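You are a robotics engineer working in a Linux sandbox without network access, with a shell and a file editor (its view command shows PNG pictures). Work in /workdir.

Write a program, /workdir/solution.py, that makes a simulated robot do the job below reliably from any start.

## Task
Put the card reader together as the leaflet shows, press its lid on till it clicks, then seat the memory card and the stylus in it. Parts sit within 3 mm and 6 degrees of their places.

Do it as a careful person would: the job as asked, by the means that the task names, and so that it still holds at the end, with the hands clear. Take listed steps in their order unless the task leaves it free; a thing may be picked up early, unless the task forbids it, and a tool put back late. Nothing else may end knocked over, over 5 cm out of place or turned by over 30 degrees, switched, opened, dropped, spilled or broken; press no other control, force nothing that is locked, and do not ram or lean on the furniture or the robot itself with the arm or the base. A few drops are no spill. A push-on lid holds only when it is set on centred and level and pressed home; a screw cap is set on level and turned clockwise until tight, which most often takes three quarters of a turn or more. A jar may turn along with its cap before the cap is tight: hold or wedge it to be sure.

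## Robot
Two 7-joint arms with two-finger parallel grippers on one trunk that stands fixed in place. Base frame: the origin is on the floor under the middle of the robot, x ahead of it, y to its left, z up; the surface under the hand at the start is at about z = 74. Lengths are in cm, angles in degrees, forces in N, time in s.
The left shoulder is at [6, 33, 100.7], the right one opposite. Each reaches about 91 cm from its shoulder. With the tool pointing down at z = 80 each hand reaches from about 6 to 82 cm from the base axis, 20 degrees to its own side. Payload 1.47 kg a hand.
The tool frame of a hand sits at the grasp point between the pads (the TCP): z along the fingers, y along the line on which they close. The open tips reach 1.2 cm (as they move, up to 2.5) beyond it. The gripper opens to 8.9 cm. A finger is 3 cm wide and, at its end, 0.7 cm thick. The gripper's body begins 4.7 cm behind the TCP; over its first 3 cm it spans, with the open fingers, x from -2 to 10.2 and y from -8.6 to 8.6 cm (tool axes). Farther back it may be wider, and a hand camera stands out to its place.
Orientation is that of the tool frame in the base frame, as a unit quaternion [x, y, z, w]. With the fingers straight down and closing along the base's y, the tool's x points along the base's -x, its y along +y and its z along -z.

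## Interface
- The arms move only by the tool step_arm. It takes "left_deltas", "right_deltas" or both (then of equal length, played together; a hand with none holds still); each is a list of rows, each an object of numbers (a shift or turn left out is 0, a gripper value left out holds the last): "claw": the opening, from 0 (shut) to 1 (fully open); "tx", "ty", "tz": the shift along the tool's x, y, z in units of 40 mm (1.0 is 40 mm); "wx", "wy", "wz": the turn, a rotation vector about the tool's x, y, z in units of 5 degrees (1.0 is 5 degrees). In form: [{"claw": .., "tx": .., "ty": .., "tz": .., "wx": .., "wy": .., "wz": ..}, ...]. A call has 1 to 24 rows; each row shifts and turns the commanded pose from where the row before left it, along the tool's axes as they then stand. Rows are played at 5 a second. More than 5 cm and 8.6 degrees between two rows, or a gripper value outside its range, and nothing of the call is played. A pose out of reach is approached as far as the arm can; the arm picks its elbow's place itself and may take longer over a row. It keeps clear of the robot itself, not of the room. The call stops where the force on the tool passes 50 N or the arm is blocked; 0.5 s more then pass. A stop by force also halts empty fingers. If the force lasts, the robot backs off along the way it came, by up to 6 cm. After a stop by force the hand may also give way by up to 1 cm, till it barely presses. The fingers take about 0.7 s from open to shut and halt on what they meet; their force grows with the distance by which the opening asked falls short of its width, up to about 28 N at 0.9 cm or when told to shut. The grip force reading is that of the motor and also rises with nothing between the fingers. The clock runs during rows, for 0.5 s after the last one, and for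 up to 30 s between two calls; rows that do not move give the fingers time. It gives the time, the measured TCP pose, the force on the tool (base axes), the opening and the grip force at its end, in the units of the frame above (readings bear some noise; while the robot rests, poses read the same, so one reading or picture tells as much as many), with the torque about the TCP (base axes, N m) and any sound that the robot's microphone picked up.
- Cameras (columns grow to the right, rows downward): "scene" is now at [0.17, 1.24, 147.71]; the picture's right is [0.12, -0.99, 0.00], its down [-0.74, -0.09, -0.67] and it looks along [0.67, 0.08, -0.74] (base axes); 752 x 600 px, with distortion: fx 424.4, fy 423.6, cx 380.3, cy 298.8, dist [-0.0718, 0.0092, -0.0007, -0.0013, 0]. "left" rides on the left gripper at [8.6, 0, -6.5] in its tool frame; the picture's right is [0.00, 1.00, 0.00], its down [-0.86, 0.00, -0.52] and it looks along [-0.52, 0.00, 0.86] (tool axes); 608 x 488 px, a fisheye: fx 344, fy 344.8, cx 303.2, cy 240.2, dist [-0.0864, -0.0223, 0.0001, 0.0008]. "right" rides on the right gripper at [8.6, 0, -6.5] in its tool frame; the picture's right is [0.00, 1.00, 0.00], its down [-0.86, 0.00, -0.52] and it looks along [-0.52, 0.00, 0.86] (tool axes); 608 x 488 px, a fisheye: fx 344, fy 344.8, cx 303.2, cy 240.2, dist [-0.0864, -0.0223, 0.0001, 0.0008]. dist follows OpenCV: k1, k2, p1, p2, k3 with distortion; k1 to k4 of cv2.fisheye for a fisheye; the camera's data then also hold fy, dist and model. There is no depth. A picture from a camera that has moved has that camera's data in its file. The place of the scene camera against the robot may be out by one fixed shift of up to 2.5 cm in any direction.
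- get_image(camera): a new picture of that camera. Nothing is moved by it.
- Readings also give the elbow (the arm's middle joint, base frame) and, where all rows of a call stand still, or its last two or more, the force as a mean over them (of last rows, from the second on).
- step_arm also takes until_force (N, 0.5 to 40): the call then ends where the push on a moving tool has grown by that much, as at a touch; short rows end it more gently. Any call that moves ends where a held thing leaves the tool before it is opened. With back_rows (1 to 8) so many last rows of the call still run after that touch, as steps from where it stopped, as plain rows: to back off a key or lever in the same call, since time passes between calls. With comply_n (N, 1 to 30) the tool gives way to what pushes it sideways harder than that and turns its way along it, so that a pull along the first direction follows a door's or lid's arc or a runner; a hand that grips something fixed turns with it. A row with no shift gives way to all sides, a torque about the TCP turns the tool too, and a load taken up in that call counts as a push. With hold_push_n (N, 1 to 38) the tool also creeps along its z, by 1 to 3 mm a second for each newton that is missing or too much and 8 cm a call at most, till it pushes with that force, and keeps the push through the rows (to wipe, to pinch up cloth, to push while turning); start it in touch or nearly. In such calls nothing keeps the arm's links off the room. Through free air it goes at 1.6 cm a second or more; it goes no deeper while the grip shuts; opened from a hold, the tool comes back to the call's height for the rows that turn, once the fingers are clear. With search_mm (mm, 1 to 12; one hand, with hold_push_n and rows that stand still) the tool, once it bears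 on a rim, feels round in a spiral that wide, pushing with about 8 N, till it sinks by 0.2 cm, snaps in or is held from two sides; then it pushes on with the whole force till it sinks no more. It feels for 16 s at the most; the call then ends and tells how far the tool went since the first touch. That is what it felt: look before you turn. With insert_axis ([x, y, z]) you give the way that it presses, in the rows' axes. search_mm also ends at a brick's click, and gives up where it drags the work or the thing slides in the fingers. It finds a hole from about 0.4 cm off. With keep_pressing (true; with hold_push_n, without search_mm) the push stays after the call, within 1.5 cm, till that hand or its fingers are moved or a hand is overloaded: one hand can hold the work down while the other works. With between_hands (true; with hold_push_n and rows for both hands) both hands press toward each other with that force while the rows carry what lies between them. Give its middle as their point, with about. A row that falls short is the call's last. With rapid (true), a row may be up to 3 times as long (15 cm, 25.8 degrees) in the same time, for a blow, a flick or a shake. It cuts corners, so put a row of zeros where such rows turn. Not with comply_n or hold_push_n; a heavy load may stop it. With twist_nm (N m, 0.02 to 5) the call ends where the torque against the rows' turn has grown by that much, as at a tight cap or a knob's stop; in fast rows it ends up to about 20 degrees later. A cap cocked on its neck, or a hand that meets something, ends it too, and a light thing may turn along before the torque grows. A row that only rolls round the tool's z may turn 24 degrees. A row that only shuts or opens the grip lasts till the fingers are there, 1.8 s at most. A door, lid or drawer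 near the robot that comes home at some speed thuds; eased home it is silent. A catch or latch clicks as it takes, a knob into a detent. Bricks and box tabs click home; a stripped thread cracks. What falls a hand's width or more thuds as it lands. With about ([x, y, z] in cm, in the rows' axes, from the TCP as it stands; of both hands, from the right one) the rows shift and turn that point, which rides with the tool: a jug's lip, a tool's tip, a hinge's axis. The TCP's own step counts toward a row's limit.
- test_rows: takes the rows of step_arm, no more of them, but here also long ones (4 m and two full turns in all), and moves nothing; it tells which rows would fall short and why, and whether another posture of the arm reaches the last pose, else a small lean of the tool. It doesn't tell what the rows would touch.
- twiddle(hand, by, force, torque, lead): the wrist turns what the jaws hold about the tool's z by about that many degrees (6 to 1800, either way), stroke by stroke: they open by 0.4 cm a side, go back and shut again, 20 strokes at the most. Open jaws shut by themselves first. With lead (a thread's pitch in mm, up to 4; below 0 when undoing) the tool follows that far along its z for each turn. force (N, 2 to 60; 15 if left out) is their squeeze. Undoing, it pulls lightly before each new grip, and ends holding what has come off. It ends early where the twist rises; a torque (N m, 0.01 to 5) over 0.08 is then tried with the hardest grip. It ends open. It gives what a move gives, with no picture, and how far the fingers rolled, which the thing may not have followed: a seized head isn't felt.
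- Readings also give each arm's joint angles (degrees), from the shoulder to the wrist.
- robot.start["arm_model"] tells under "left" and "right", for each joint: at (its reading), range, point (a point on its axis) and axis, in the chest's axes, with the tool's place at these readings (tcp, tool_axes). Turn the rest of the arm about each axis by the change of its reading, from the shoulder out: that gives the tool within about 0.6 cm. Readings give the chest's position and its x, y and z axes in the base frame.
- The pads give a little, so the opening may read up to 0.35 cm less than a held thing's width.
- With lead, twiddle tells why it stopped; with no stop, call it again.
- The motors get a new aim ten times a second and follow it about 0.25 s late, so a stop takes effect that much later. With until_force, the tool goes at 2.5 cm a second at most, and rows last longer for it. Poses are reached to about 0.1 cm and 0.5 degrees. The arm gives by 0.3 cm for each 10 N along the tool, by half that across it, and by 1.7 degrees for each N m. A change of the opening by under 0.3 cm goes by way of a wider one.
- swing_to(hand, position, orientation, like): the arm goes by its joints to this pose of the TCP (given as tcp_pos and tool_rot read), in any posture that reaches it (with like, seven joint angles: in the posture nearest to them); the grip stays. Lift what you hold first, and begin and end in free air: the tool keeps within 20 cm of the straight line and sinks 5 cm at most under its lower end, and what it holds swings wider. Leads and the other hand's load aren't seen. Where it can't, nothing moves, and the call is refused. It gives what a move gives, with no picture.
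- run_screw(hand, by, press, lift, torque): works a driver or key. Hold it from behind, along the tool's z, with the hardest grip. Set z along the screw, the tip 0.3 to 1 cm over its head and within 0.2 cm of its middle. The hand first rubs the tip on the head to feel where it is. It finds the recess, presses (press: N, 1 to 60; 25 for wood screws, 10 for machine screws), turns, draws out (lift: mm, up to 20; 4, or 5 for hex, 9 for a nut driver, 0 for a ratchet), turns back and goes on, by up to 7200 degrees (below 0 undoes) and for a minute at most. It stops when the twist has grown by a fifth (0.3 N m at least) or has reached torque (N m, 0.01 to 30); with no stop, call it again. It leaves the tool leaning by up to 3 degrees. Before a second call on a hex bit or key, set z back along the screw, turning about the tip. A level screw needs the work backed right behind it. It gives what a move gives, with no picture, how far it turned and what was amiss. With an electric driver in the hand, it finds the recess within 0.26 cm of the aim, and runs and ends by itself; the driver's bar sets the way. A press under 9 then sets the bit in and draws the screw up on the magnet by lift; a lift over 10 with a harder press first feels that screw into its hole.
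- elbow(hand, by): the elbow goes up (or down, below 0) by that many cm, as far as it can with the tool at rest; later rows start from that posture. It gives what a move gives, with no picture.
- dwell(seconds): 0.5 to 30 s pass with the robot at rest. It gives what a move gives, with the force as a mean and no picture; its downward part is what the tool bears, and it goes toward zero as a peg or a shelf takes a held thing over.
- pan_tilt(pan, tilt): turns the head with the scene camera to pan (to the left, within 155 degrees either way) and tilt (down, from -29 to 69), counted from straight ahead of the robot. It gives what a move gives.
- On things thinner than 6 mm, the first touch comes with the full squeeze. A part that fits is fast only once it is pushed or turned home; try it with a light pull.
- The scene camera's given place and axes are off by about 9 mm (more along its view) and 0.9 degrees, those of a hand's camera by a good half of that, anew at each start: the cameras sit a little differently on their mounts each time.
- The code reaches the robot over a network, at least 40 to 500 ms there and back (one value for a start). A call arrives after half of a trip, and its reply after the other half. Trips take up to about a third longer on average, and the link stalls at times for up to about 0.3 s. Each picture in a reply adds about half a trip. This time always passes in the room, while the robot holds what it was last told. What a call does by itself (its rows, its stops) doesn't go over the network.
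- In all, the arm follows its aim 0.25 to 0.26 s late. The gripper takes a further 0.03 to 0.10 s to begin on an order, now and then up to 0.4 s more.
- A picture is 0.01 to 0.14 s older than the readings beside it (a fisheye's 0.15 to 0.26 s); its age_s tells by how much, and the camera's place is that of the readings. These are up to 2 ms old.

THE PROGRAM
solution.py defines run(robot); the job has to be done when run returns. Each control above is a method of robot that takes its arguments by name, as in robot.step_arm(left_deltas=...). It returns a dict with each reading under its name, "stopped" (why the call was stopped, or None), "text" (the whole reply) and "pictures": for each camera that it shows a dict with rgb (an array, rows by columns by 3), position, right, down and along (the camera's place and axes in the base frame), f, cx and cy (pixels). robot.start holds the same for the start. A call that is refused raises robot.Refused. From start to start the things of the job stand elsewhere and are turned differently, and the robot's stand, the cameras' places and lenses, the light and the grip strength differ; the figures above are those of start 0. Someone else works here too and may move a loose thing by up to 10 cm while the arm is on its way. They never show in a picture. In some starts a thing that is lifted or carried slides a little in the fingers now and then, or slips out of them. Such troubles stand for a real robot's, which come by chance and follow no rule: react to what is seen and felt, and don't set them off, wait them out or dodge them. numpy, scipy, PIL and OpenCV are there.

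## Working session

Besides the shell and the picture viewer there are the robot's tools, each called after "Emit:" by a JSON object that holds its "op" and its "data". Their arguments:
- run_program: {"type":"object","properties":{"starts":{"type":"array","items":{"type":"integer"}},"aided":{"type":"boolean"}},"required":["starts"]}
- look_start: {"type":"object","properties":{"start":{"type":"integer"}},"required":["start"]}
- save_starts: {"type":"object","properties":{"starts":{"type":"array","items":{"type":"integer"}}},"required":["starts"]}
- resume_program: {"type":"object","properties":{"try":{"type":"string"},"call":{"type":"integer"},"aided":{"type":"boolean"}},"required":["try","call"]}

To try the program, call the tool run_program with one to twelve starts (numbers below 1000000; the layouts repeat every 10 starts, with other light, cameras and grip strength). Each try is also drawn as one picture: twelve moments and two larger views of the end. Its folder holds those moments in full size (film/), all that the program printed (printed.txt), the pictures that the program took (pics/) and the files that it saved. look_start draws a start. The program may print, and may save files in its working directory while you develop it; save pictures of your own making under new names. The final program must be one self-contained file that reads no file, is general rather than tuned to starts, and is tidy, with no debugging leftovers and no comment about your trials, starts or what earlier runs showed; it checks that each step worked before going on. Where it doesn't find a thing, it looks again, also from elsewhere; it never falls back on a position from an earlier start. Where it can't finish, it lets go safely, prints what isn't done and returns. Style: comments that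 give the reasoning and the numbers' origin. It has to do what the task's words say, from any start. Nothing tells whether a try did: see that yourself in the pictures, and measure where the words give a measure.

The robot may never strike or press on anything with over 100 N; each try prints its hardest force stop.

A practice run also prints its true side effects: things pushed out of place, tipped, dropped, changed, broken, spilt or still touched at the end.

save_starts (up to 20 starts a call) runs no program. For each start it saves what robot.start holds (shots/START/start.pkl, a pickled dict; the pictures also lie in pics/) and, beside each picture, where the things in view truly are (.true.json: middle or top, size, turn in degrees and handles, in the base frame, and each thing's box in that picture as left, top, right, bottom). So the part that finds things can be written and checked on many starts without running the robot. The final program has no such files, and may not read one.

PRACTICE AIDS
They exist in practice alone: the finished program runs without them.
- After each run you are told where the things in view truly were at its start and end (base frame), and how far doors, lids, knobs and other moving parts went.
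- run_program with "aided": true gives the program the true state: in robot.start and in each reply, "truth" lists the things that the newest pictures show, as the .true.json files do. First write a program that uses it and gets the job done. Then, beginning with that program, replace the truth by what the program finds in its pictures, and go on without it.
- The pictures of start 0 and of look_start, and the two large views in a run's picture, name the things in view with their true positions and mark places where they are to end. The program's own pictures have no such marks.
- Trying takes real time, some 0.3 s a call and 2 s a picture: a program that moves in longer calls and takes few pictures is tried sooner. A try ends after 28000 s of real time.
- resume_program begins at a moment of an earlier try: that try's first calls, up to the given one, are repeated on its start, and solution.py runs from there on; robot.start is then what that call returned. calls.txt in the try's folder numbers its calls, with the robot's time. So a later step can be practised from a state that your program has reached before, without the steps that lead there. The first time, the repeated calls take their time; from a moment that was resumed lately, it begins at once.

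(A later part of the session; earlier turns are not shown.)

```bash
cd /workdir; cat src/00* src/10_geometry.py src/20_parts.py src/25_hand.py
```

```text
import collections
import contextlib
import copy
import functools
import itertools

import cv2
import numpy as np
from scipy.spatial import KDTree
from scipy.spatial.transform import Rotation

# ---------------------------------------------------------------------------
# Geometry. Lengths are in cm, angles in degrees, poses are 4 x 4 matrices.
# ---------------------------------------------------------------------------
TABLE = 74.0  # height of the work surface, from the robot's description
UP = np.array([0.0, 0.0, 1.0])


def pose(at=(0, 0, 0), rot=None):
    out = np.eye(4)
    out[:3, 3] = at
    if rot is not None:
        out[:3, :3] = rot
    return out


def spin(vector):
    """Rotation matrix of a rotation vector given in degrees."""
    return cv2.Rodrigues(np.radians(np.asarray(vector, float)))[0]


def rx(angle):
    return spin([angle, 0, 0])


def ry(angle):
    return spin([0, angle, 0])


def rz(angle):
    return spin([0, 0, angle])


def turn_vector(rot):
    return np.degrees(Rotation.from_matrix(rot).as_rotvec())


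def inverse(p):
    return pose(-p[:3, :3].T @ p[:3, 3], p[:3, :3].T)


def apply(p, points):
    return np.asarray(points, float) @ p[:3, :3].T + p[:3, 3]


def shifted(p, by):
    return pose(p[:3, 3] + by, p[:3, :3])


def raised(p, by):
    return shifted(p, by * UP)


def norm(vector, axis=None):
    return np.linalg.norm(vector, axis=axis)


def unit(vector):
    vector = np.asarray(vector, float)
    return vector / (np.linalg.norm(vector, axis=-1, keepdims=True) + 1e-12)


def angle_between(a, b):
    return np.degrees(np.arccos(np.clip(unit(a) @ unit(b), -1, 1)))


def wrap(angle):
    return (angle + 180) % 360 - 180


def heading(vector):
    return np.degrees(np.arctan2(vector[1], vector[0]))


def least_turn(a, b):
    """The smallest rotation that takes direction a to direction b."""
    axis = np.cross(a, b)
    if norm(axis) < 1e-9:
        axis = np.cross(a, [0.6, 0.48, 0.64])
    return spin(unit(axis) * angle_between(a, b))


# ---------------------------------------------------------------------------
# Shapes: convex solids with convex cuts, good for ray casting and for edges.
# ---------------------------------------------------------------------------
def rect(x0, x1, y0, y1, corner=0.0):
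    if not corner:
        return np.array([[x0, y0], [x1, y0], [x1, y1], [x0, y1]], float)
    c = corner
    return np.array([[x0 + c, y0], [x1 - c, y0], [x1, y0 + c], [x1, y1 - c],
                     [x1 - c, y1], [x0 + c, y1], [x0, y1 - c], [x0, y0 + c]], float)


def oblong(length, width, corner=0.0, x=0.0, y=0.0):
    return rect(x - length / 2, x + length / 2, y - width / 2, y + width / 2, corner)


def disc(diameter, x=0.0, y=0.0, sides=20):
    a = np.arange(sides) * 2 * np.pi / sides
    # The corners stand out a little, so that the polygon has the circle's mean radius.
    radius = diameter / 2 * (1 + (np.pi / sides) ** 2 / 3)
    return np.stack([x + radius * np.cos(a), y + radius * np.sin(a)], 1)


class Solid:
    """A convex body through a stack of (height, outline) rings."""

    def __init__(self, rings, colour=None, cuts=(), place=None):
        self.colour, self.cuts = colour, list(cuts)
        v = np.array([np.c_[outline, np.full(len(outline), z)] for z, outline in rings])
        ahead = np.roll(v, -1, 1)
        side = unit(np.cross(ahead[:-1] - v[:-1] + ahead[1:] - v[1:], v[1:] - v[:-1]))
        cap = np.tile(UP, (1, v.shape[1], 1))
        faces = np.concatenate([-cap, side, cap])
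        # An edge is its two ends and the normals of the faces that meet there.
        around = np.stack([v, ahead, faces[:-1], faces[1:]], 2).reshape(-1, 4, 3)
        upright = np.stack([v[:-1], v[1:], side, np.roll(side, 1, 1)], 2).reshape(-1, 4, 3)
        self.edges = np.concatenate([around, upright])
        self.normals = np.vstack([side.reshape(-1, 3), -UP, UP])
        on_face = np.vstack([v[:-1].reshape(-1, 3), v[0, 0], v[-1, 0]])
        self.corners = v.reshape(-1, 3)
        if place is not None:
            self.edges = self.edges @ place[:3, :3].T
            self.edges[:, :2] += place[:3, 3]
            self.normals = self.normals @ place[:3, :3].T
            on_face, self.corners = apply(place, on_face), apply(place, self.corners)
        self.offsets = (self.normals * on_face).sum(1)
        self.centre = self.corners.mean(0)
        self.radius = norm(self.corners - self.centre, 1).max()

    def span(self, origin, rays):
        """Where each ray enters and leaves, and through which faces."""
        slope = rays @ self.normals.T
        slope[np.abs(slope) < 1e-9] = 1e-9
        t = (self.offsets - self.normals @ origin) / slope
        enter, leave = np.where(slope < 0, t, -np.inf), np.where(slope > 0, t, np.inf)
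        first, last = enter.argmax(1), leave.argmin(1)
        rows = np.arange(len(rays))
        return enter[rows, first], leave[rows, last], first, last

    def outside(self, points):
        """About how far points lie outside the body, cuts left aside (inside: below 0)."""
        return (points @ self.normals.T - self.offsets).max(-1)


def prism(outline, z0, z1, colour=None, cuts=(), place=None):
    return Solid([(z0, outline), (z1, outline)], colour, cuts, place)


def turned(profile, colour=None, x=0.0, y=0.0, cuts=(), place=None, sides=20):
    """A round body from (height, diameter) pairs."""
    return Solid([(z, disc(d, x, y, sides)) for z, d in profile], colour, cuts, place)


class Shape:
    """Solids in a thing's own frame, with points along their edges to look for."""

    def __init__(self, solids, spacing=0.15):
        self.solids = solids
        edges = np.concatenate([part.edges for s in solids for part in [s] + s.cuts])
        hollow = np.concatenate([np.full(len(part.edges), part is not s)
                                 for s in solids for part in [s] + s.cuts])
        count = np.maximum(1, np.round(norm(edges[:, 1] - edges[:, 0], 1) / spacing)).astype(int)
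        self.edge = np.repeat(np.arange(len(edges)), count)
        self.share = np.concatenate([(np.arange(n) + 0.5) / n for n in count])
        e = edges[self.edge]
        self.points = e[:, 0] + self.share[:, None] * (e[:, 1] - e[:, 0])
        self.tangents, self.faces = unit(e[:, 1] - e[:, 0]), e[:, 2:]
        # Faces that meet at under 25 degrees are facets of a round surface.
        self.crease = (e[:, 2] * e[:, 3]).sum(1) < np.cos(np.radians(25))
        self.hollow = hollow[self.edge]
        self.corners = np.vstack([s.corners for s in solids])
        self.centre = (self.corners.min(0) + self.corners.max(0)) / 2
        self.radius = norm(self.corners - self.centre, 1).max()

    def cast(self, origin, rays):
        """Distance, surface normal and colour of what each ray meets first."""
        depth = np.full(len(rays), np.inf)
        normal, colour = np.zeros((len(rays), 3)), np.zeros((len(rays), 3))
        for s in self.solids:
            to = s.centre - origin
            near = np.flatnonzero(to @ to - (rays @ to) ** 2 < s.radius ** 2)
            t, end, face, _ = s.span(origin, rays[near])
            met = (t < end) & (t > 0) & (t < depth[near])
            near, t, end, n = near[met], t[met], end[met], s.normals[face[met]]
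            spans = [(cut, cut.span(origin, rays[near])) for cut in s.cuts]
            for cut, (t0, t1, _, last) in spans + spans[::-1]:
                through = (t0 < t + 1e-4) & (t < t1)
                t[through], n[through] = t1[through], -cut.normals[last[through]]
            met = (t < end - 1e-4) & (t < depth[near])
            depth[near[met]], normal[near[met]], colour[near[met]] = t[met], n[met], s.colour
        return depth, normal, colour


# ---------------------------------------------------------------------------
# The parts, measured in close-up pictures. Each has its origin in the middle of
# its foot; x runs along the reader toward the battery, y away from the buttons.
# Colours are those of a top face, as shares of the table's red, green and blue.
# ---------------------------------------------------------------------------
GREY, BLACK, WHITE = (0.66, 0.66, 0.66), (0.27, 0.27, 0.27), (1.45, 1.42, 1.4)
GREEN, BLUE, RED, MINT = (0.42, 0.78, 0.48), (0.43, 0.7, 1.2), (1.35, 0.4, 0.38), (0.58, 1.25, 0.85)
BRASS, YELLOW, ORANGE = (1.15, 0.96, 0.52), (1.45, 1.2, 0.4), (1.05, 0.58, 0.38)
METAL = (np.nan,) * 3

BUTTON_AT, PIPE_AT, SLEEVE_AT, CARD_AT = (-2.7, -0.8), (-0.6, -0.9), (2.9, 1.5), (-1.6, 1.2)


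def shell_shape():
    inner = oblong(8.58, 4.58)
    solids = [prism(oblong(9.6, 5.6, 0.1), 0, 0.3, GREY),
              prism(oblong(9.0, 5.0, 0.08), 0.3, 1.2, GREY, [prism(inner, 0.3, 1.2)]),
              prism(rect(1.5, 4.29, -2.29, 2.29), 0.3, 0.88, GREY,
                    [prism(oblong(2.48, 2.87, 0, 2.9, -0.8), 0.3, 0.88),
                     prism(disc(1.18, *SLEEVE_AT), 0.3, 0.88)])]
    solids += [prism(disc(0.7, x, y, 16), 0.3, 0.7, GREY) for x in (-3.7, 0.9) for y in (-1.7, 1.7)]
    solids += [turned([(0.7, 0.34), (1.22, 0.34), (1.3, 0.2)], GREY, x, y, sides=12)
               for x, y in ((-3.7, -1.7), (0.9, 1.7))]
    return Shape(solids)


def board_shape():
    holes = [prism(disc(0.42, 2.3 * s, 1.7 * s, 12), 0, 0.16) for s in (-1, 1)]
    chips = [(2.17, 0.05, 0.7, 0.9), (-2.28, 0.45, 0.5, 0.5), (-0.8, 0.3, 0.8, 0.4)]
    return Shape([prism(oblong(5.5, 4.3, 0.08), 0, 0.16, GREEN, holes),
                  prism(oblong(3.0, 0.78, 0, -0.2, 1.2), 0.16, 1.58, METAL),
                  prism(oblong(2.48, 0.27, 0, -0.2, 1.2), 1.58, 1.585, BLACK),
                  prism(disc(1.4, 0.8, -0.9), 0.16, 0.8, BLACK,
                        [prism(disc(1.06, 0.8, -0.9), 0.16, 0.8)]),
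                  prism(oblong(1.0, 1.0, 0, -1.3, -0.8), 0.16, 0.55, BLACK),
                  prism(disc(0.38, -1.3, -0.8, 12), 0.55, 1.11, (1.2, 1.2, 1.15))]
                 + [prism(oblong(a, b, 0, x, y), 0.16, 0.2, BLACK) for x, y, a, b in chips])


def lid_shape():
    # The holes are drawn as dark plugs under their bevels, which is how they look.
    holes = ((1.4, BUTTON_AT), (1.1, PIPE_AT), (1.2, SLEEVE_AT))
    bevels = [turned([(2.31, d), (2.4, d + 0.18)], None, *at) for d, at in holes]
    return Shape([prism(oblong(9.6, 5.6, 0.12), 0, 2.4, WHITE, bevels),
                  prism(oblong(2.6, 0.35, 0, *CARD_AT), 2.4, 2.405, BLACK)]
                 + [prism(disc(d, *at), 2.31, 2.315, BLACK) for d, at in holes])


def stylus_shape():
    cones = [turned([(1.37, 0.7), (1.96, 0.05)], BLACK, place=pose([0, 0, 5.79], ry(a)), sides=12)
             for a in (90, -90)]
    return Shape([prism(disc(0.46, sides=16), 0, 3.82, METAL),
                  prism(oblong(1.37, 1.37, 0.08), 3.82, 5.01, BLACK),
                  prism(oblong(1.75, 1.94, 0.18), 5.01, 5.46, BLACK),
                  prism(oblong(2.75, 2.01, 0.25), 5.46, 6.9, BLACK)] + cones)


def leaflet_shape():
    # A sheet that leans back by 30 degrees; its origin is the middle of its lower edge.
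    lean = pose([0, 0, 0.3], rx(-30))
    return Shape([prism(rect(-21, 21, 0, 0.3), 0, 30.2, (1.75, 1.68, 1.56), place=lean)], 0.5)


def holder_shape(plate, blocks):
    """An orange holder: a plate screwed to the table, with (length, x, height) blocks on it."""
    length, width = plate
    return Shape([prism(oblong(length, width), 0, 0.2, ORANGE)]
                 + [prism(oblong(a, width, 0, x), 0.2, z, ORANGE) for a, x, z in blocks], 0.25)


SHAPES = {
    'shell': shell_shape(),
    'board': board_shape(),
    'battery': Shape([Solid([(z, oblong(2.4 - b, 2.8 - b, 0.11 - b / 4)) for z, b in
                             ((0, 0.14), (0.07, 0), (1.73, 0), (1.8, 0.14))], BLUE)]),
    'sleeve': Shape([prism(disc(1.1), 0, 2.8, BRASS, [prism(disc(0.62, sides=12), 0, 2.8)])], 0.08),
    'button': Shape([turned([(0, 1.28), (2.05, 1.28), (2.2, 1.0)], RED)], 0.08),
    'pipe': Shape([turned([(0, 0.8), (0.1, 0.98), (2.3, 0.98), (2.4, 0.8)], MINT)], 0.08),
    'lid': lid_shape(),
    'card': Shape([prism(oblong(2.4, 0.21), 0, 3.2, YELLOW),
                   prism(rect(-1.02, 1.02, -0.11, -0.1), 1.95, 3.05, WHITE)], 0.1),  # its label
    'stylus': stylus_shape(),
    'leaflet': leaflet_shape(),
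    'rack': holder_shape((13.3, 2.55), [(10.9, 0, 0.95)]),
    'card holder': holder_shape((6.35, 1.95), [(3.55, 0, 1.23)]),
    'stand': holder_shape((8.3, 2.8), [(5.5, 0, 5.0)]),
    'cradle': holder_shape((6.2, 3.0), [(0.5, -1.35, 1.3), (0.5, 1.35, 1.3)]),
}

# In the leaflet's order: the part that takes each one up, its place there, and how far
# above that place it first meets something.
SEATS = {
    'board': ('shell', (-1.4, 0, 0.7), 0.6),
    'battery': ('shell', (2.9, -0.8, 0.3), 0.58),
    'sleeve': ('shell', (*SLEEVE_AT, 0.3), 0.58),
    'button': ('board', (-1.3, -0.8, 0.55), 0.56),
    'pipe': ('board', (0.8, -0.9, 0.16), 0.64),
    'lid': ('shell', (0, 0, 0.6), 0.65),
    'card': ('lid', (*CARD_AT, 0.4), 2.0),
    'stylus': ('lid', (*SLEEVE_AT, -0.3), 2.8),
}
STEPS = ('shell',) + tuple(SEATS)


# ---------------------------------------------------------------------------
# The hand, in the tool's frame: the robot's description, and for the fingers
# what the hand's own camera shows of them.
# ---------------------------------------------------------------------------
DOWN = np.diag([-1.0, 1.0, -1.0])  # fingers down, camera toward the robot
FULL_OPENING = 8.88
PAD = 1.48  # half the width of a pad
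FREE_SIGHT = ry(-19) @ UP  # from the camera to the middle of what the fingers leave of its picture


def tip_depth(opening):
    """How far the finger tips reach beyond the TCP: they swing on links 5.5 cm long."""
    return np.sqrt(5.5 ** 2 - (opening / 2 - 0.9) ** 2) - 2.95


def block(x0, x1, y0, y1, z0, z1):
    return prism(rect(x0, x1, min(y0, y1), max(y0, y1)), z0, z1, (0.1, 0.1, 0.1))


@functools.lru_cache(None)
def finger_shape(opening):
    """Plate, pad and rib of both fingers. They look 2.2 mm shorter than a touch shows them to be."""
    h, t = opening / 2, tip_depth(opening) - 0.22
    solids = []
    for s in (-1, 1):
        on_plate = pose([0, s * (h + 0.09), t - 1.82], np.eye(3)[[1, 2, 0]])
        solids += [block(-1.52, 1.52, s * (h + 0.16), s * (h + 0.74), t - 3.55, t),
                   prism(oblong(3.72, 2 * PAD, 0.2), -0.07, 0.07, (0.1, 0.1, 0.1), place=on_plate),
                   block(-0.75, 0.75, s * (h + 0.74), s * (h + 1.42), t - 3.5, t - 0.96)]
    return Shape(solids)


@functools.lru_cache(None)
def knuckle_shape(opening):
    """Rough blocks round the links and the palm, which hide the bottom of the picture."""
    h, t = opening / 2, tip_depth(opening)
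    return Shape([block(-1.9, 1.9, s * (h + 0.1), s * (h + 5), -7, t - 3.3) for s in (-1, 1)]
                 + [block(-2, 2, -7, 7, -8, -3.3)], 5)


def skin(x0, x1, y0, y1, z0, z1, spacing):
    """Points all over the outside of a block, and of its mirror image on the other finger."""
    ends = np.array([[x0, y0, z0], [x1, y1, z1]])
    steps = [np.linspace(a, b, int(np.ceil((b - a) / spacing)) + 1) for a, b in ends.T]
    points = np.stack(np.meshgrid(*steps), -1).reshape(-1, 3)
    points = points[(points[:, None] == ends).any((1, 2))]
    return np.vstack([points, points * [1, -1, 1]])


@functools.lru_cache(None)
def hand_points(width, opening):
    """Points on the fingers, their links and the hand's body, between two openings."""
    shut, wide = width / 2, opening / 2
    t = max(tip_depth(width), tip_depth(opening))
    tips = np.vstack([skin(-1.52, 1.52, shut, wide + 0.74, t - 0.01, t, 0.3),
                      skin(-0.75, 0.75, wide + 0.9, wide + 1.42, t - 0.97, t - 0.96, 0.3)]
                     + [skin(x, x, shut, wide + 0.74, t - 3.6, t, 0.35) for x in (-1.52, 1.52)])
    links = np.vstack([skin(-1.3, 1.3, shut + 0.5, wide + 2.0, t - 5.3, t - 3.9, 0.7),
                       skin(-1.3, 1.3, wide + 2.0, wide + 3.4, t - 6.7, t - 5.3, 0.7)])
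    body = np.vstack([skin(-1.5, 1.5, 0.7, max(wide + 3.7, 5.0), -8, -5.2, 1.4),  # palm
                      skin(2, 10.2, 0.6, 1.8, -11, -4.7, 1.4),  # camera
                      skin(-3.8, 3.8, 0.7, 5.5, -14, -7.7, 1.6),  # housing
                      skin(-4.5, 4.5, 1.5, 4.5, -29, -14, 3.0)])  # wrist
    return np.unique(tips, axis=0), links, bodycat: 'src/00*': No such file or directory
```

```bash
cd /workdir; cat src/30_vision.py
```

```text
# ---------------------------------------------------------------------------
# Pictures
# ---------------------------------------------------------------------------
def tones(rgb):
    """Lightness and two colour shares. Shade changes the first alone, and contrasts not at all."""
    r, g, b = np.moveaxis(rgb, -1, 0)
    light = (r + g + b) / 3 + 0.12  # the addend keeps the grain in black from being blown up
    return np.stack([0.8 * np.log(light), (r - g) / light, ((r + g) / 2 - b) / light], -1)


class Mount:
    """How a camera really sits, against the place and axes that its pictures give."""

    def __init__(self, error=np.eye(4), shift=1.1, turn=1.2):
        # Before any picture, it may be out by twice what the robot's description says.
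        self.error = error.copy()
        self.certainty = np.diag(1 / np.repeat([shift, np.radians(turn)], 3) ** 2)


class View:
    """One picture with its camera. Colours are taken as shares of the table's."""

    def __init__(self, picture, mount, hand=()):
        self.mount, self.hand = mount, list(hand)
        axes = np.array([picture['right'], picture['down'], picture['along']]).T
        self.given = pose(picture['position'], Rotation.from_matrix(axes).as_matrix())
        self.focal = np.array([picture['f'], picture.get('fy', picture['f'])])
        self.middle = np.array([picture['cx'], picture['cy']])
        self.dist, self.fisheye = picture['dist'], picture['model'] == 'fisheye'
        self.rgb = picture['rgb']
        self.size = np.array(self.rgb.shape[1::-1])
        h, w = self.rgb.shape[:2]
        table = np.median(self.rgb[h // 12:h * 5 // 8:3, w // 6:w * 5 // 6:3], axis=(0, 1))
        self.show(self.rgb / np.maximum(table, 20))

    def show(self, image):
        self.image = image.astype(np.float32)
        self.tones = tones(cv2.GaussianBlur(self.image, (0, 0), 0.7))

    @property
    def camera(self):
        return self.given @ self.mount.error

    def pixels(self, q):
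        """Pixels of points in the camera's frame."""
        k = self.dist
        r = np.hypot(q[..., 0], q[..., 1]) + 1e-9
        if self.fisheye:
            a = np.minimum(np.arctan2(r, q[..., 2]), 1.35)  # the polynomial folds back beyond
            a2 = a * a
            scale = a * (1 + a2 * (k[0] + a2 * (k[1] + a2 * (k[2] + a2 * k[3])))) / r
        else:
            z = np.maximum(q[..., 2], r / 1.6)
            a2 = (r / z) ** 2
            scale = (1 + a2 * (k[0] + a2 * k[1])) / z
        return q[..., :2] * scale[..., None] * self.focal + self.middle

    def project(self, points):
        return self.pixels(apply(inverse(self.camera), points))

    def rays(self, uv):
        """Unit rays through pixels, in the base frame."""
        flat = (np.asarray(uv, float) - self.middle) / self.focal
        a = np.linspace(0, 1.2 if self.fisheye else 1.0, 600)
        along = self.pixels(np.stack([np.sin(a), 0 * a, np.cos(a)], 1))[:, 0]
        a = np.interp(norm(flat, -1), (along - self.middle[0]) / self.focal[0], a)[..., None]
        return np.concatenate([unit(flat) * np.sin(a), np.cos(a)], -1) @ self.camera[:3, :3].T

    def on_level(self, uv, z):
        rays, eye = self.rays(uv), self.camera[:3, 3]
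        return eye + rays * ((z - eye[2]) / np.minimum(rays[..., 2:], -0.05))

    def inside(self, uv, border=3):
        ok = ((uv > border) & (uv < self.size - 1 - border)).all(-1)
        if self.fisheye:  # its round field ends 0.9 focal lengths from the middle
            ok &= norm(uv - self.middle, -1) < 0.9 * self.focal[0] - border
        return ok

    def sample(self, uv, image=None):
        uv = uv.astype(np.float32)
        return cv2.remap(self.image if image is None else image, uv[..., 0], uv[..., 1],
                         cv2.INTER_LINEAR, borderMode=cv2.BORDER_REPLICATE)


def look_through(view, scene, rays):
    """Depth, expected colour and index of the (shape, pose) in the scene that each ray meets."""
    eye = view.camera[:3, 3]
    depth, which = np.full(len(rays), np.inf), np.full(len(rays), -1)
    colour = np.ones((len(rays), 3))
    for index, (shape, p) in enumerate(scene):
        to = apply(p, shape.centre) - eye
        near = np.flatnonzero(to @ to - (rays @ to) ** 2 < shape.radius ** 2)
        if len(near):
            d, n, c = shape.cast(apply(inverse(p), eye), rays[near] @ p[:3, :3])
            first = d < depth[near]
            # Light comes from above: upright faces show 0.6 of a top's brightness.
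            shade = 0.6 + 0.4 * np.maximum(n[first] @ p[2, :3], -0.3)
            near = near[first]
            depth[near], which[near], colour[near] = d[first], index, c[first] * shade[:, None]
    return depth, np.maximum(colour, 0.17), which  # with stray light, nothing looks darker


class Outline:
    """The edge points of a shape that a view should show, with the contrast across them."""

    def __init__(self, view, shape, p, others=(), most=600):
        eye = apply(inverse(p), view.camera[:3, 3])
        facing = np.einsum('nij,nj->ni', shape.faces, eye - shape.points) > 0
        rim = facing[:, 0] != facing[:, 1]
        keep = np.flatnonzero(np.where(shape.hollow, shape.crease,
                                       rim | shape.crease & facing[:, 0]))
        keep = keep[::1 + len(keep) // (2 * most)]
        world = apply(p, shape.points[keep])
        uv = view.project(world)
        along = view.project(world + 0.02 * shape.tangents[keep] @ p[:3, :3].T) - uv
        across = unit(along[:, ::-1] * [1, -1])
        rays = view.rays(np.concatenate([uv - 0.9 * across, uv + 0.9 * across, uv]))
        depth, colour, which = look_through(view, [(shape, p)] + list(others) + view.hand, rays)
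        n = len(keep)
        distance = norm(world - view.camera[:3, 3], 1)
        seen = (depth[2 * n:] > distance - 0.06) & view.inside(uv)
        seen &= (which[:n] == 0) | (which[n:2 * n] == 0)
        seen &= np.abs(depth[:2 * n].reshape(2, n) - distance).min(0) < 0.04 * distance
        # A finger may lie behind an edge, but where it covers a part its model is too rough.
        seen &= ((which <= len(others)) | (depth > np.tile(distance, 3))).reshape(3, n).all(0)
        contrast = tones(colour[n:2 * n]) - tones(colour[:n])
        # A colour that is not a number stands for bare metal, which may be light or dark.
        seen &= ~(norm(contrast, 1) < 0.09)
        seen &= ~np.isnan(colour[:2 * n, 0]).reshape(2, n).all(0) | shape.crease[keep]
        # Where the colours differ, they tell more than lightness, which shadows can reverse.
        coloured = norm(contrast[:, 1:], 1) > 0.25
        contrast[coloured, 0] *= 0.3
        self.view, self.index = view, keep[seen]
        self.points, self.across = shape.points[self.index], across[seen]
        self.metal = np.isnan(contrast[seen, 0])
        self.expected = np.where(self.metal, 0.45, norm(contrast[seen], 1))
        self.direction = unit(np.nan_to_num(contrast[seen]))

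    def response(self, step):
        """How much of the change in tone across each edge point (last axis but one) is as expected."""
        return np.where(self.metal, norm(step, -1), (step * self.direction).sum(-1))

    def match(self, p, reach):
        """Looks across each edge point for the picture's edge: offsets in pixels and weights."""
        if not len(self.points):
            return np.zeros(0), np.zeros(0)
        steps = np.arange(-np.ceil(2 * reach) - 5, np.ceil(2 * reach) + 6) / 2
        uv = self.view.project(apply(p, self.points))
        line = uv + steps[:, None, None] * self.across
        along = self.across[:, ::-1] * [1, -1]
        profile = sum(self.view.sample(line + k * along) for k in (-1, 0, 1)) / 3
        tone, rise, steps = tones(profile), profile[4:] - profile[:-4], steps[2:-2]
        response = self.response(tone[4:] - tone[:-4])
        # Grain gives steps of up to about 0.025; a real edge shows at least 0.3 of the expected one.
        grain = 0.025 / (profile[2:-2].mean(-1) + 0.12)
        strength = np.clip((response - grain) / (0.06 + 0.3 * self.expected), 0, 1)
        strength[1:-1] *= (response[1:-1] >= response[:-2]) & (response[1:-1] > response[2:])
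        merit = strength * (response + 0.3) * np.exp(-0.5 * (steps[:, None] / reach) ** 2)
        best, each = merit[2:-2].argmax(0) + 2, np.arange(len(uv))
        # Tones draw an edge toward its dark side, so its exact place is taken from plain colours.
        around = (rise[best + np.arange(-2, 3)[:, None], each] * rise[best, each]).sum(-1)
        peak = around[1:-1].argmax(0)
        a, b, c = (around[peak + k, each] for k in range(3))
        shift = peak - 1 + np.clip(0.5 * (a - c) / np.minimum(a - 2 * b + c, -1e-6), -1, 1)
        strength = strength[best, each]
        return np.where(strength > 0, steps[best] + shift / 2, 0), strength * self.view.inside(uv)


def nudged(p, step, about):
    """A pose after a small shift and turn (radians) about a point."""
    turn = spin(np.degrees(step[3:]))
    return pose(about + turn @ (p[:3, 3] - about) + step[:3], turn @ p[:3, :3])


class Guess:
    """A thing's pose while it is being fitted, and how far it may be from the first guess.

    slack: shifts (cm) and turns (degrees) along the axes of frame (default: the base's).
    """

    def __init__(self, shape, p, slack, frame=None):
        self.shape, self.pose = shape, p.copy()
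        frame = np.kron(np.eye(2), np.eye(3) if frame is None else frame)
        spread = np.r_[slack[:3], np.radians(slack[3:])]
        self.certainty = frame @ np.diag(1 / spread ** 2) @ frame.T
        self.moved = np.zeros(6)
        self.agreement, self.in_sight = 0.0, 0

    @property
    def centre(self):
        return apply(self.pose, self.shape.centre)


def fit(guesses, views, reaches=(8, 4, 2, 1.5), others=(), mounts=(), most=600):
    """Moves the guesses, and the mounts named, till their edges lie on those of the pictures.

    Gauss-Newton on the distances across the edges, with a search that narrows from
    round to round. Leaves in each guess the share of its edge points that were found,
    and returns how certain all the unknowns are (the inverse of their covariance).
    """
    mounts = list(mounts)
    size = 6 * (len(guesses) + len(mounts))
    moved = [g.moved for g in guesses] + [np.zeros(6) for _ in mounts]
    for reach in reaches:
        outlines = [(i, Outline(v, g.shape, g.pose, most=most, others=list(others) + [
            (h.shape, h.pose) for h in guesses if h is not g]))
            for i, g in enumerate(guesses) for v in views
            if v.inside(v.project(g.centre), -40)]
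        for _ in range(3):
            normal, pull = np.zeros((size, size)), np.zeros(size)
            for k, item in enumerate(guesses + mounts):
                normal[6 * k:6 * k + 6, 6 * k:6 * k + 6] = item.certainty
                pull[6 * k:6 * k + 6] = -item.certainty @ moved[k]
            tally = np.zeros((len(guesses), 2))
            for i, outline in outlines:
                view, guess = outline.view, guesses[i]
                offset, weight = outline.match(guess.pose, reach)
                if not len(offset):
                    continue
                tally[i] += (np.minimum(2 * weight, 1) * (np.abs(offset) < 1)).sum(), len(offset)
                # Errors along one edge go together, so a point counts as 2 pixels of noise.
                weight = weight / (1 + (offset / (0.35 * reach)) ** 2) / max(2.0, reach) ** 2
                world = apply(guess.pose, outline.points)
                q = apply(inverse(view.camera), world)
                uv = view.pixels(q)
                slope = np.stack([((view.pixels(q + 1e-4 * e) - uv) * outline.across).sum(1)
                                  for e in np.eye(3)], 1) / 1e-4
                in_base = slope @ view.camera[:3, :3].T
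                rows = np.c_[in_base, np.cross(world - guess.centre, in_base)]
                columns = np.arange(6) + 6 * i
                if view.mount in mounts:
                    rows = np.c_[rows, -slope, -np.cross(q, slope)]
                    first = 6 * (len(guesses) + mounts.index(view.mount))
                    columns = np.r_[columns, np.arange(6) + first]
                normal[np.ix_(columns, columns)] += rows.T @ (rows * weight[:, None])
                pull[columns] += rows.T @ (weight * offset)
            steps = np.linalg.solve(normal, pull).reshape(-1, 6)
            for total, step in zip(moved, steps):
                total += step
            for guess, step in zip(guesses, steps):
                guess.pose = nudged(guess.pose, step, guess.centre)
            for mount, step in zip(mounts, steps[len(guesses):]):
                mount.error = mount.error @ pose(step[:3], spin(np.degrees(step[3:])))
    for guess, (found, expected) in zip(guesses, tally):
        guess.agreement, guess.in_sight = found / max(expected, 1), expected
    return normal
```

```bash
cd /workdir; cat src/35_finding.py
```

```text
# ---------------------------------------------------------------------------
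# Finding things: blobs of the right colour say where, edges say how it lies.
# ---------------------------------------------------------------------------
FLAT = [3, 3, 0.01, 0.01, 0.01, 20]  # slack of a thing that rests on the table
ROUND = ('sleeve', 'button', 'pipe')
REVERSIBLE = ('sleeve', 'pipe')  # both ends are alike
HOLDERS = ('stand', 'rack', 'cradle', 'card holder')
# A right fit finds 0.5 to 0.9 of its edges, down to 0.3 under glare; a wrong one 0.1 to 0.35.
SEEN, GLIMPSED = 0.42, 0.3

# Hue (degrees), saturation and brightness against the table, with a margin round
# what the parts show in light and shade.
LOOKS = {
    'battery': ((195, 240), (0.28, 1), (0.3, 9)),
    'board': ((95, 145), (0.17, 1), (0.3, 1.3)),
    'pipe': ((136, 165), (0.2, 1), (0.4, 9)),
    'button': ((-15, 9), (0.42, 1), (0.4, 9)),
    'sleeve': ((29, 60), (0.25, 1), (0.3, 9)),
    'card': ((31, 60), (0.3, 1), (0.4, 9)),
    'stylus': ((-60, 300), (0, 0.45), (0, 0.42)),
    'lid': ((-60, 300), (0, 0.16), (1.27, 9)),
    'shell': ((-60, 300), (0, 0.2), (0.3, 0.8)),
    **dict.fromkeys(HOLDERS, ((9, 28), (0.3, 1), (0.25, 9))),
}

# The ways a thing can come to rest on the table, the likeliest first.
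RESTS = {name: [np.eye(3)] for name in SHAPES}
RESTS.update({name: [np.eye(3), ry(90)] for name in ROUND})
RESTS['button'] += [rx(180)]
RESTS['battery'] += [rx(90), ry(90), rx(180)]
RESTS['card'] = [rx(-90), rx(90)]
RESTS['stylus'] = [rx(90), rx(180), rx(-90)]
# Turns that leave a part the same, as far as the leaflet shows.
SYMMETRIES = {name: [np.eye(4)] for name in SHAPES}
SYMMETRIES.update({name: [pose(rot=rz(a)) for a in range(0, 360, 15)] for name in ROUND})
SYMMETRIES['battery'] = [np.eye(4), pose(rot=rz(180))]
# Ways to stand that need something to lean on.
PROPPED = {'card': [np.eye(3)], 'stylus': [np.eye(3)] + [rx(90) @ rz(a) for a in (45, 90, 135)]}


def resting(name, rot, xy):
    """The pose in which a thing, so turned, rests on the table with its middle at xy."""
    shape = SHAPES[name]
    centre = rot @ shape.centre
    return pose([xy[0] - centre[0], xy[1] - centre[1], TABLE - (shape.corners @ rot[2]).min()], rot)


def centre_of(name, p):
    return apply(p, SHAPES[name].centre)


def end_over_end(name, p):
    return p @ pose(2 * SHAPES[name].centre, rx(180))


def laid_flat(name, p):
    """The pose at rest on the table that is within the error of measurement of p, or None."""
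    rot, centre = p[:3, :3], centre_of(name, p)
    if name in ROUND and abs(rot[2, 2]) < 0.5:  # on its side, any side is as good as another
        rot = rot @ rz(heading(-rot[2]))
    for rest, turn in itertools.product(RESTS[name], SYMMETRIES[name]):
        top = rot @ turn[:3, :3] @ rest[2]
        flat = resting(name, least_turn(top, UP) @ rot, centre)
        tolerance = max(6, 18 / SHAPES[name].radius)  # for small things, 3 mm at their ends
        if angle_between(top, UP) < tolerance and centre[2] - centre_of(name, flat)[2] < 0.3:
            return flat
    return None


def scene_of(things, without=()):
    return [(SHAPES[name], p) for name, p in things.items() if name not in without]


def within_work_area(points):
    """Ahead of the robot, and not much beyond the reach of its hands."""
    x, y = points[..., 0], points[..., 1]
    return (x > 25) & (np.abs(y) < 58) & (np.hypot(x, y) < 95)


def grid(reach_x, reach_y, step):
    x, y = (np.arange(-round(r / step), round(r / step) + 1) * step for r in (reach_x, reach_y))
    return np.stack(np.meshgrid(x, y, [0.0]), -1).reshape(-1, 3)


def shift_scores(view, shape, p, shifts, others=(), gap=2.0):
    """For each shift of a pose, the share of the shape's edges that the picture bears out."""
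    outline = Outline(view, shape, p, others, most=110)
    if len(outline.points) < 10:
        return np.zeros(len(shifts))
    uv = view.project(apply(p, outline.points) + shifts[:, None])
    step = (view.sample(uv + gap * outline.across, view.tones)
            - view.sample(uv - gap * outline.across, view.tones))
    share = outline.response(step) / (0.1 + 0.5 * outline.expected)
    return (np.clip(share, -0.3, 1) * view.inside(uv)).mean(1)


def best_pose(views, shape, poses, shifts, others=(), gap=2.0, toll=0.0):
    """The best score among all these poses and shifts, and that pose.

    toll is taken off the score for each cm from the first pose, which wins a near tie so.
    """
    best = (-np.inf, None)
    for p in poses:
        scores = np.mean([shift_scores(v, shape, p, shifts, others, gap) for v in views], 0)
        swing = norm(apply(p, shape.corners) - apply(poses[0], shape.corners), 1).max()
        scores -= toll * (norm(shifts, 1) + swing)
        if scores.max() > best[0]:
            best = (scores.max(), shifted(p, shifts[scores.argmax()]))
    return best


def blobs(view, name, things):
    """Patches of a thing's colour that no known thing explains: place and area (cm2) of each."""
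    hue, saturation, value = cv2.split(cv2.cvtColor(cv2.blur(view.image, (2, 2)), cv2.COLOR_RGB2HSV))
    if name == 'shell':  # grey on grey: it is only darker than the table right beside it
        around = cv2.medianBlur(np.clip(100 * value, 1, 255).astype(np.uint8), 121)
        value = 100 * value / around
    mask = np.ones(hue.shape, bool)
    for channel, (low, high) in zip(((hue + 60) % 360 - 60, saturation, value), LOOKS[name]):
        mask &= (channel >= low) & (channel <= high)
    uv = np.argwhere(mask)[:, ::-1].astype(float)
    uv = uv[view.inside(uv, 8)]
    uv = uv[within_work_area(view.on_level(uv, TABLE + 1))]
    known = [n for n in things if n != name]
    _, expected, which = look_through(view, scene_of(things, [name]) + view.hand, view.rays(uv))
    fresh = which < 0
    if name not in HOLDERS + ('shell',):
        # A part may lie in front of a known thing, where the colour is more like the part's.
        seen = view.tones[uv[:, 1].astype(int), uv[:, 0].astype(int)]
        own = tones(0.8 * np.array(SHAPES[name].solids[-(name == 'stylus')].colour))
        odd = [norm((seen - tone) * [0.5, 1, 1], 1) for tone in (own, np.nan_to_num(tones(expected)))]
        fresh |= (odd[0] < odd[1]) & np.isin(which, [i for i, n in enumerate(known) if n != 'leaflet'])
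    u, v = uv[fresh].astype(int).T
    mask = np.zeros(hue.shape, np.uint8)
    mask[v, u] = 1
    mask = cv2.morphologyEx(mask, cv2.MORPH_CLOSE, np.ones((9, 9) if name == 'shell' else (3, 3)))
    mask = cv2.morphologyEx(mask, cv2.MORPH_OPEN, np.ones((5, 5) if name == 'stylus' else (3, 3)))
    _, _, stats, middles = cv2.connectedComponentsWithStats(mask)
    found = []
    for area, uv in zip(stats[1:, cv2.CC_STAT_AREA], middles[1:]):
        at = view.on_level(uv, TABLE + 1)
        found.append((uv, area * (norm(at - view.camera[:3, 3]) / view.focal[0]) ** 2))
    return found


def sharpest(views, point, things, name, count=3):
    """The views that see a point from nearest, with nothing but low things in the way."""
    def distance(view):
        to = point - view.camera[:3, 3]
        around = unit(to + grid(1, 1, 1) * min(SHAPES[name].radius, 3))
        tall = [(SHAPES[n], p) for n, p in things.items() if n in ('leaflet', 'stand') and n != name]
        hidden = look_through(view, tall + view.hand, around)[0] < norm(to) - 1
        hidden |= ~view.inside(view.project(view.camera[:3, 3] + around), 10)
        return norm(to) * (1 + 2 * hidden.mean()) if hidden.mean() < 0.7 else np.inf

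    ranked = sorted((distance(v), i) for i, v in enumerate(views))
    return [views[i] for d, i in ranked[:count] if d < 1.8 * ranked[0][0]]


def measure(name, p, views, things, reaches=(5, 3, 2, 1.5)):
    """Fits a thing freely; if it turns out to rest on the table, again as resting on it."""
    shape, others = SHAPES[name], scene_of(things, [name])
    guess = Guess(shape, p, [1, 1, 0.5, 8, 8, 10] if len(views) > 1 else [1, 1, 0.1, 2, 2, 10])
    fit([guess], views, reaches, others)
    in_shell = name in SEATS and 'shell' in things and (
        np.abs(apply(inverse(things['shell']), guess.centre)[:2]) < [4.5, 2.5]).all()
    if not in_shell and laid_flat(name, guess.pose) is not None:
        flat = Guess(shape, laid_flat(name, guess.pose), FLAT)
        fit([flat], views, reaches[1:], others)
        if flat.agreement > 0.85 * guess.agreement or flat.centre[2] > guess.centre[2] + 0.1:
            guess = flat
    return guess


def right_way_round(name, p, views, others):
    """Of two poses with the same outline, the one that the marks on the part bear out."""
    if name in REVERSIBLE:
        return p if p[2, 2] >= 0 else end_over_end(name, p)
    test = {'battery': with_print_on_top, 'button': with_bore_at_foot, 'card': with_label_in_front,
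            'stylus': with_screws_behind}
    return test[name](p, views, others) if name in test else p


def in_plain_sight(view, points, others):
    """Which of these points nothing hides from a view, apart from the thing that they are on."""
    to = points - view.camera[:3, 3]
    clear = look_through(view, others + view.hand, unit(to))[0] > norm(to, 1)
    return clear & view.inside(view.project(points))


def with_print_on_top(p, views, others):
    """The battery's pose, turned over unless the pictures bear out its white print on top."""
    vote, other = 0.0, end_over_end('battery', p)
    for view, (q, sign) in itertools.product(views, ((p, 1), (other, -1))):
        face = apply(q, grid(0.6, 0.9, 0.06) + 1.8 * UP)
        facing = unit(view.camera[:3, 3] - face.mean(0)) @ q[:3, 2]
        if facing > 0.35 and in_plain_sight(view, face[::26], others).all():
            yellow = view.sample(view.project(face)[None], view.tones)[..., 2]
            vote += sign * facing * (np.percentile(yellow, 95) - np.median(yellow) - 0.15)
    return p if vote >= -0.03 else other


def with_screws_behind(p, views, others):
    """The stylus's pose, turned round if the two screws in its head show on the other face."""
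    x, z = np.meshgrid(np.linspace(-1, 1, 41), np.linspace(5.75, 6.75, 21))
    screws = np.hypot(np.abs(x) - 0.7, z - 6.45) < 0.24
    vote = 0.0
    for view, side in itertools.product(views, (1, -1)):
        face = apply(p, np.stack([x, np.full_like(x, side), z], -1))
        to = view.camera[:3, 3] - face[10, 20]
        facing = side * unit(to) @ p[:3, 1]
        if facing > 0.6 and norm(to) < 27 and in_plain_sight(view, face[::5, ::5].reshape(-1, 3), others).all():
            light = np.log(view.sample(view.project(face)).mean(-1) + 0.05)
            light -= np.median(light, 0)  # takes out the seam, which runs up the face
            marks = (cv2.GaussianBlur(light, (0, 0), 1) - cv2.GaussianBlur(light, (0, 0), 4)) ** 2
            # Screws stand out against the rest of the face by a factor of 3 to 9, grain by under 2.
            ratio = np.sqrt(marks[screws].mean() / (np.median(marks) + 1e-4))
            vote += side * facing * np.log(ratio / 2.1)
    return p if vote > -0.3 else p @ pose(rot=rz(180))


def with_bore_at_foot(p, views, others):
    """The button's pose, reversed if its bore, or the seam 5.5 mm from that end, shows at the other."""
    def unevenness(q):
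        end = apply(q, grid(0.27, 0.27, 0.045) + 2.2 * UP)
        light = [view.sample(view.project(end)[None])[..., 0] for view in views
                 if unit(view.camera[:3, 3] - q[:3, 3]) @ q[:3, 2] > 0.5
                 and in_plain_sight(view, end[::6], others).all()]
        return min((patch.std() / patch.mean() for patch in light), default=0)

    def seam(q):
        strength = []
        for view in views:
            eye = apply(inverse(q), view.camera[:3, 3])
            around = np.radians(heading(eye) + np.linspace(-45, 45, 19))
            z, around = np.meshgrid(np.linspace(0.3, 0.8, 21), around, indexing='ij')
            points = apply(q, np.stack([0.64 * np.cos(around), 0.64 * np.sin(around), z], -1))
            seen = in_plain_sight(view, points[10], others)
            if seen.mean() > 0.5:
                light = view.sample(view.project(points))[:, seen, 0]
                # A line 1 mm darker or lighter than both its sides, within 1.5 mm of its place.
                ridge = 2 * light[4:-4] - light[:-8] - light[8:]
                strength.append(np.abs(ridge / light[4:-4]).mean(1).max() / norm(eye))
        return sum(strength)

    other = end_over_end('button', p)
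    if abs(p[2, 2]) < 0.7:
        return other if seam(other) > 1.1 * seam(p) else p
    upright, upside_down = sorted((p, other), key=lambda q: -q[2, 2])
    # The plain end is even within 3 %; with the bore in it, it varies by about 10 %.
    return upside_down if unevenness(upright) > 0.065 else upright


def with_label_in_front(p, views, others):
    """The card's pose, turned round if its label shows on the other face."""
    label = apply(p, grid(0.8, 0.4, 0.2) @ rx(90).T + [0, 0, 2.5])
    vote = 0.0
    for view in views:
        uv, seen = view.project(label), in_plain_sight(view, label, others)
        facing = unit(label.mean(0) - view.camera[:3, 3]) @ p[:3, 1]
        if abs(facing) > 0.2 and seen.mean() > 0.5:
            # The share of yellow is about 0.7 on the bare card and 0.1 on the label.
            vote += facing * (0.4 - np.median(view.sample(uv[seen][None], view.tones)[..., 2]))
    return p if vote >= 0 else p @ pose(rot=rz(180))


def identify(name, view, uv, views, things):
    """The best fit of a thing to a blob, over all the ways in which it may lie there."""
    shape, others = SHAPES[name], scene_of(things, [name])
    eye = view.camera[:3, 3]
    views = sharpest(views, view.on_level(uv, TABLE + 1), things, name)
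    leeway = 0.25 + 0.35 * shape.radius
    starts = []
    # Of two rests with the same outline, one will do: the marks tell them apart afterwards.
    for rest in RESTS[name][:{'stylus': 2, 'battery': 3, 'button': 2, 'card': 1}.get(name)] + PROPPED.get(name, []):
        # Turn in steps that move the thing's ends by half a centimetre.
        yaws = np.arange(0, 360, min(30, np.degrees(0.5 / shape.radius)))
        if name in HOLDERS or name == 'battery' or name in ROUND:
            yaws = yaws[yaws < (1 if name in ROUND and abs(rest[2, 2]) > 0.5 else 180)]
        # The stylus's blob is its head.
        mark = [0, 0, 5.7] if name == 'stylus' else shape.centre
        poses = [resting(name, rz(yaw) @ rest, [0, 0]) for yaw in yaws]
        poses = [shifted(p, view.on_level(uv, apply(p, mark)[2]) - apply(p, mark)) for p in poses]
        starts.append(best_pose([view], shape, poses, grid(leeway, leeway, 0.22), others))
    fits = []
    for score, p in starts:
        if score < 0.75 * max(s for s, _ in starts) or not views:
            continue
        if name not in HOLDERS:
            # It may lie on something: try it higher up along the line of sight, and tipped.
            ray = eye - centre_of(name, p)
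            p = best_pose(views, shape, [p], np.arange(0, 4, 0.15)[:, None] * ray / ray[2], others)[1]
            p = climb(name, p, views, others)
        fits.append(measure(name, p, views, things))
    best = max(fits, key=lambda g: g.agreement, default=None)
    if best:
        best.pose = right_way_round(name, best.pose, views, others)
    return best


def climb(name, p, views, others):
    """Tips and shifts a pose step by step, for as long as the pictures bear it out better."""
    turns = np.radians(np.vstack([grid(11, 11, 11), 11 * UP, -11 * UP]))
    nearby = np.vstack([grid(0.4, 0.4, 0.2) + [0, 0, z] for z in (-0.25, 0, 0.25, 0.5)])
    best = -np.inf
    for _ in range(5):
        score, q = best_pose(views, SHAPES[name], [nudged(p, np.r_[0, 0, 0, turn], centre_of(name, p))
                                                   for turn in turns], nearby, others)
        if score < best + 0.01:
            break
        best, p = score, q
    return p


# Area in cm2 of each thing's blob as the hands see it from above and aslant.
AREAS = {'battery': 8, 'board': 14, 'pipe': 2.3, 'button': 3, 'sleeve': 2.6, 'card': 3, 'stylus': 7,
         'lid': 55, 'shell': 45, 'stand': 30, 'rack': 28, 'card holder': 10, 'cradle': 15}


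def find(name, views, things):
    """Looks for a thing all over these views. Returns its best fit, or None."""
    if name == 'card' and 'card holder' in things:  # the likeliest place first
        p = with_label_in_front(raised(things['card holder'], 0.4), views, scene_of(things, [name]))
        near = sharpest(views, centre_of(name, p), things, name)
        guess = measure(name, p, near, things) if near else None
        if guess and guess.agreement > 0.52:
            return guess
    leads = []
    for view in views:
        for uv, area in blobs(view, name, things):
            odd = abs(np.log(area / AREAS[name]))
            if odd < 1.5:
                distance = norm(view.on_level(uv, TABLE + 1) - view.camera[:3, 3])
                leads.append((odd + distance / 20, view, uv))
    fits, tried = [], []
    for _, view, uv in sorted(leads, key=lambda lead: lead[0]):
        at = view.on_level(uv, TABLE + 1)
        if len(tried) < 6 and sum(norm(at - other) < 3 for other in tried) < 2:
            tried.append(at)
            guess = identify(name, view, uv, views, things)
            if guess is not None and guess.agreement > GLIMPSED:
                fits.append(guess)
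                if guess.agreement > (0.7 if name in ROUND else 0.52):
                    break
    return max(fits, key=lambda g: g.agreement, default=None)


def find_leaflet(view):
    """The leaflet's pose from the scene picture; it stands behind the parts, facing the robot."""
    poses = [pose([80, 0, TABLE], rz(yaw)) for yaw in range(-146, -30, 4)]
    score, p = best_pose([view], SHAPES['leaflet'], poses, grid(30, 45, 1.5), gap=5)
    return p if score > 0.3 else None


def refine_leaflet(p, views):
    """The scene camera's place may be 2.5 cm out; the hands' pictures tell better."""
    shape = SHAPES['leaflet']
    turns = [p @ pose(rot=rz(a)) for a in (0, -2, 2, -4, 4, -6, 6)]
    guess = Guess(shape, best_pose(views, shape, turns, grid(5, 5, 0.4), gap=4, toll=0.005)[1], FLAT)
    fit([guess], views, (10, 6, 3))
    return guess.pose
```

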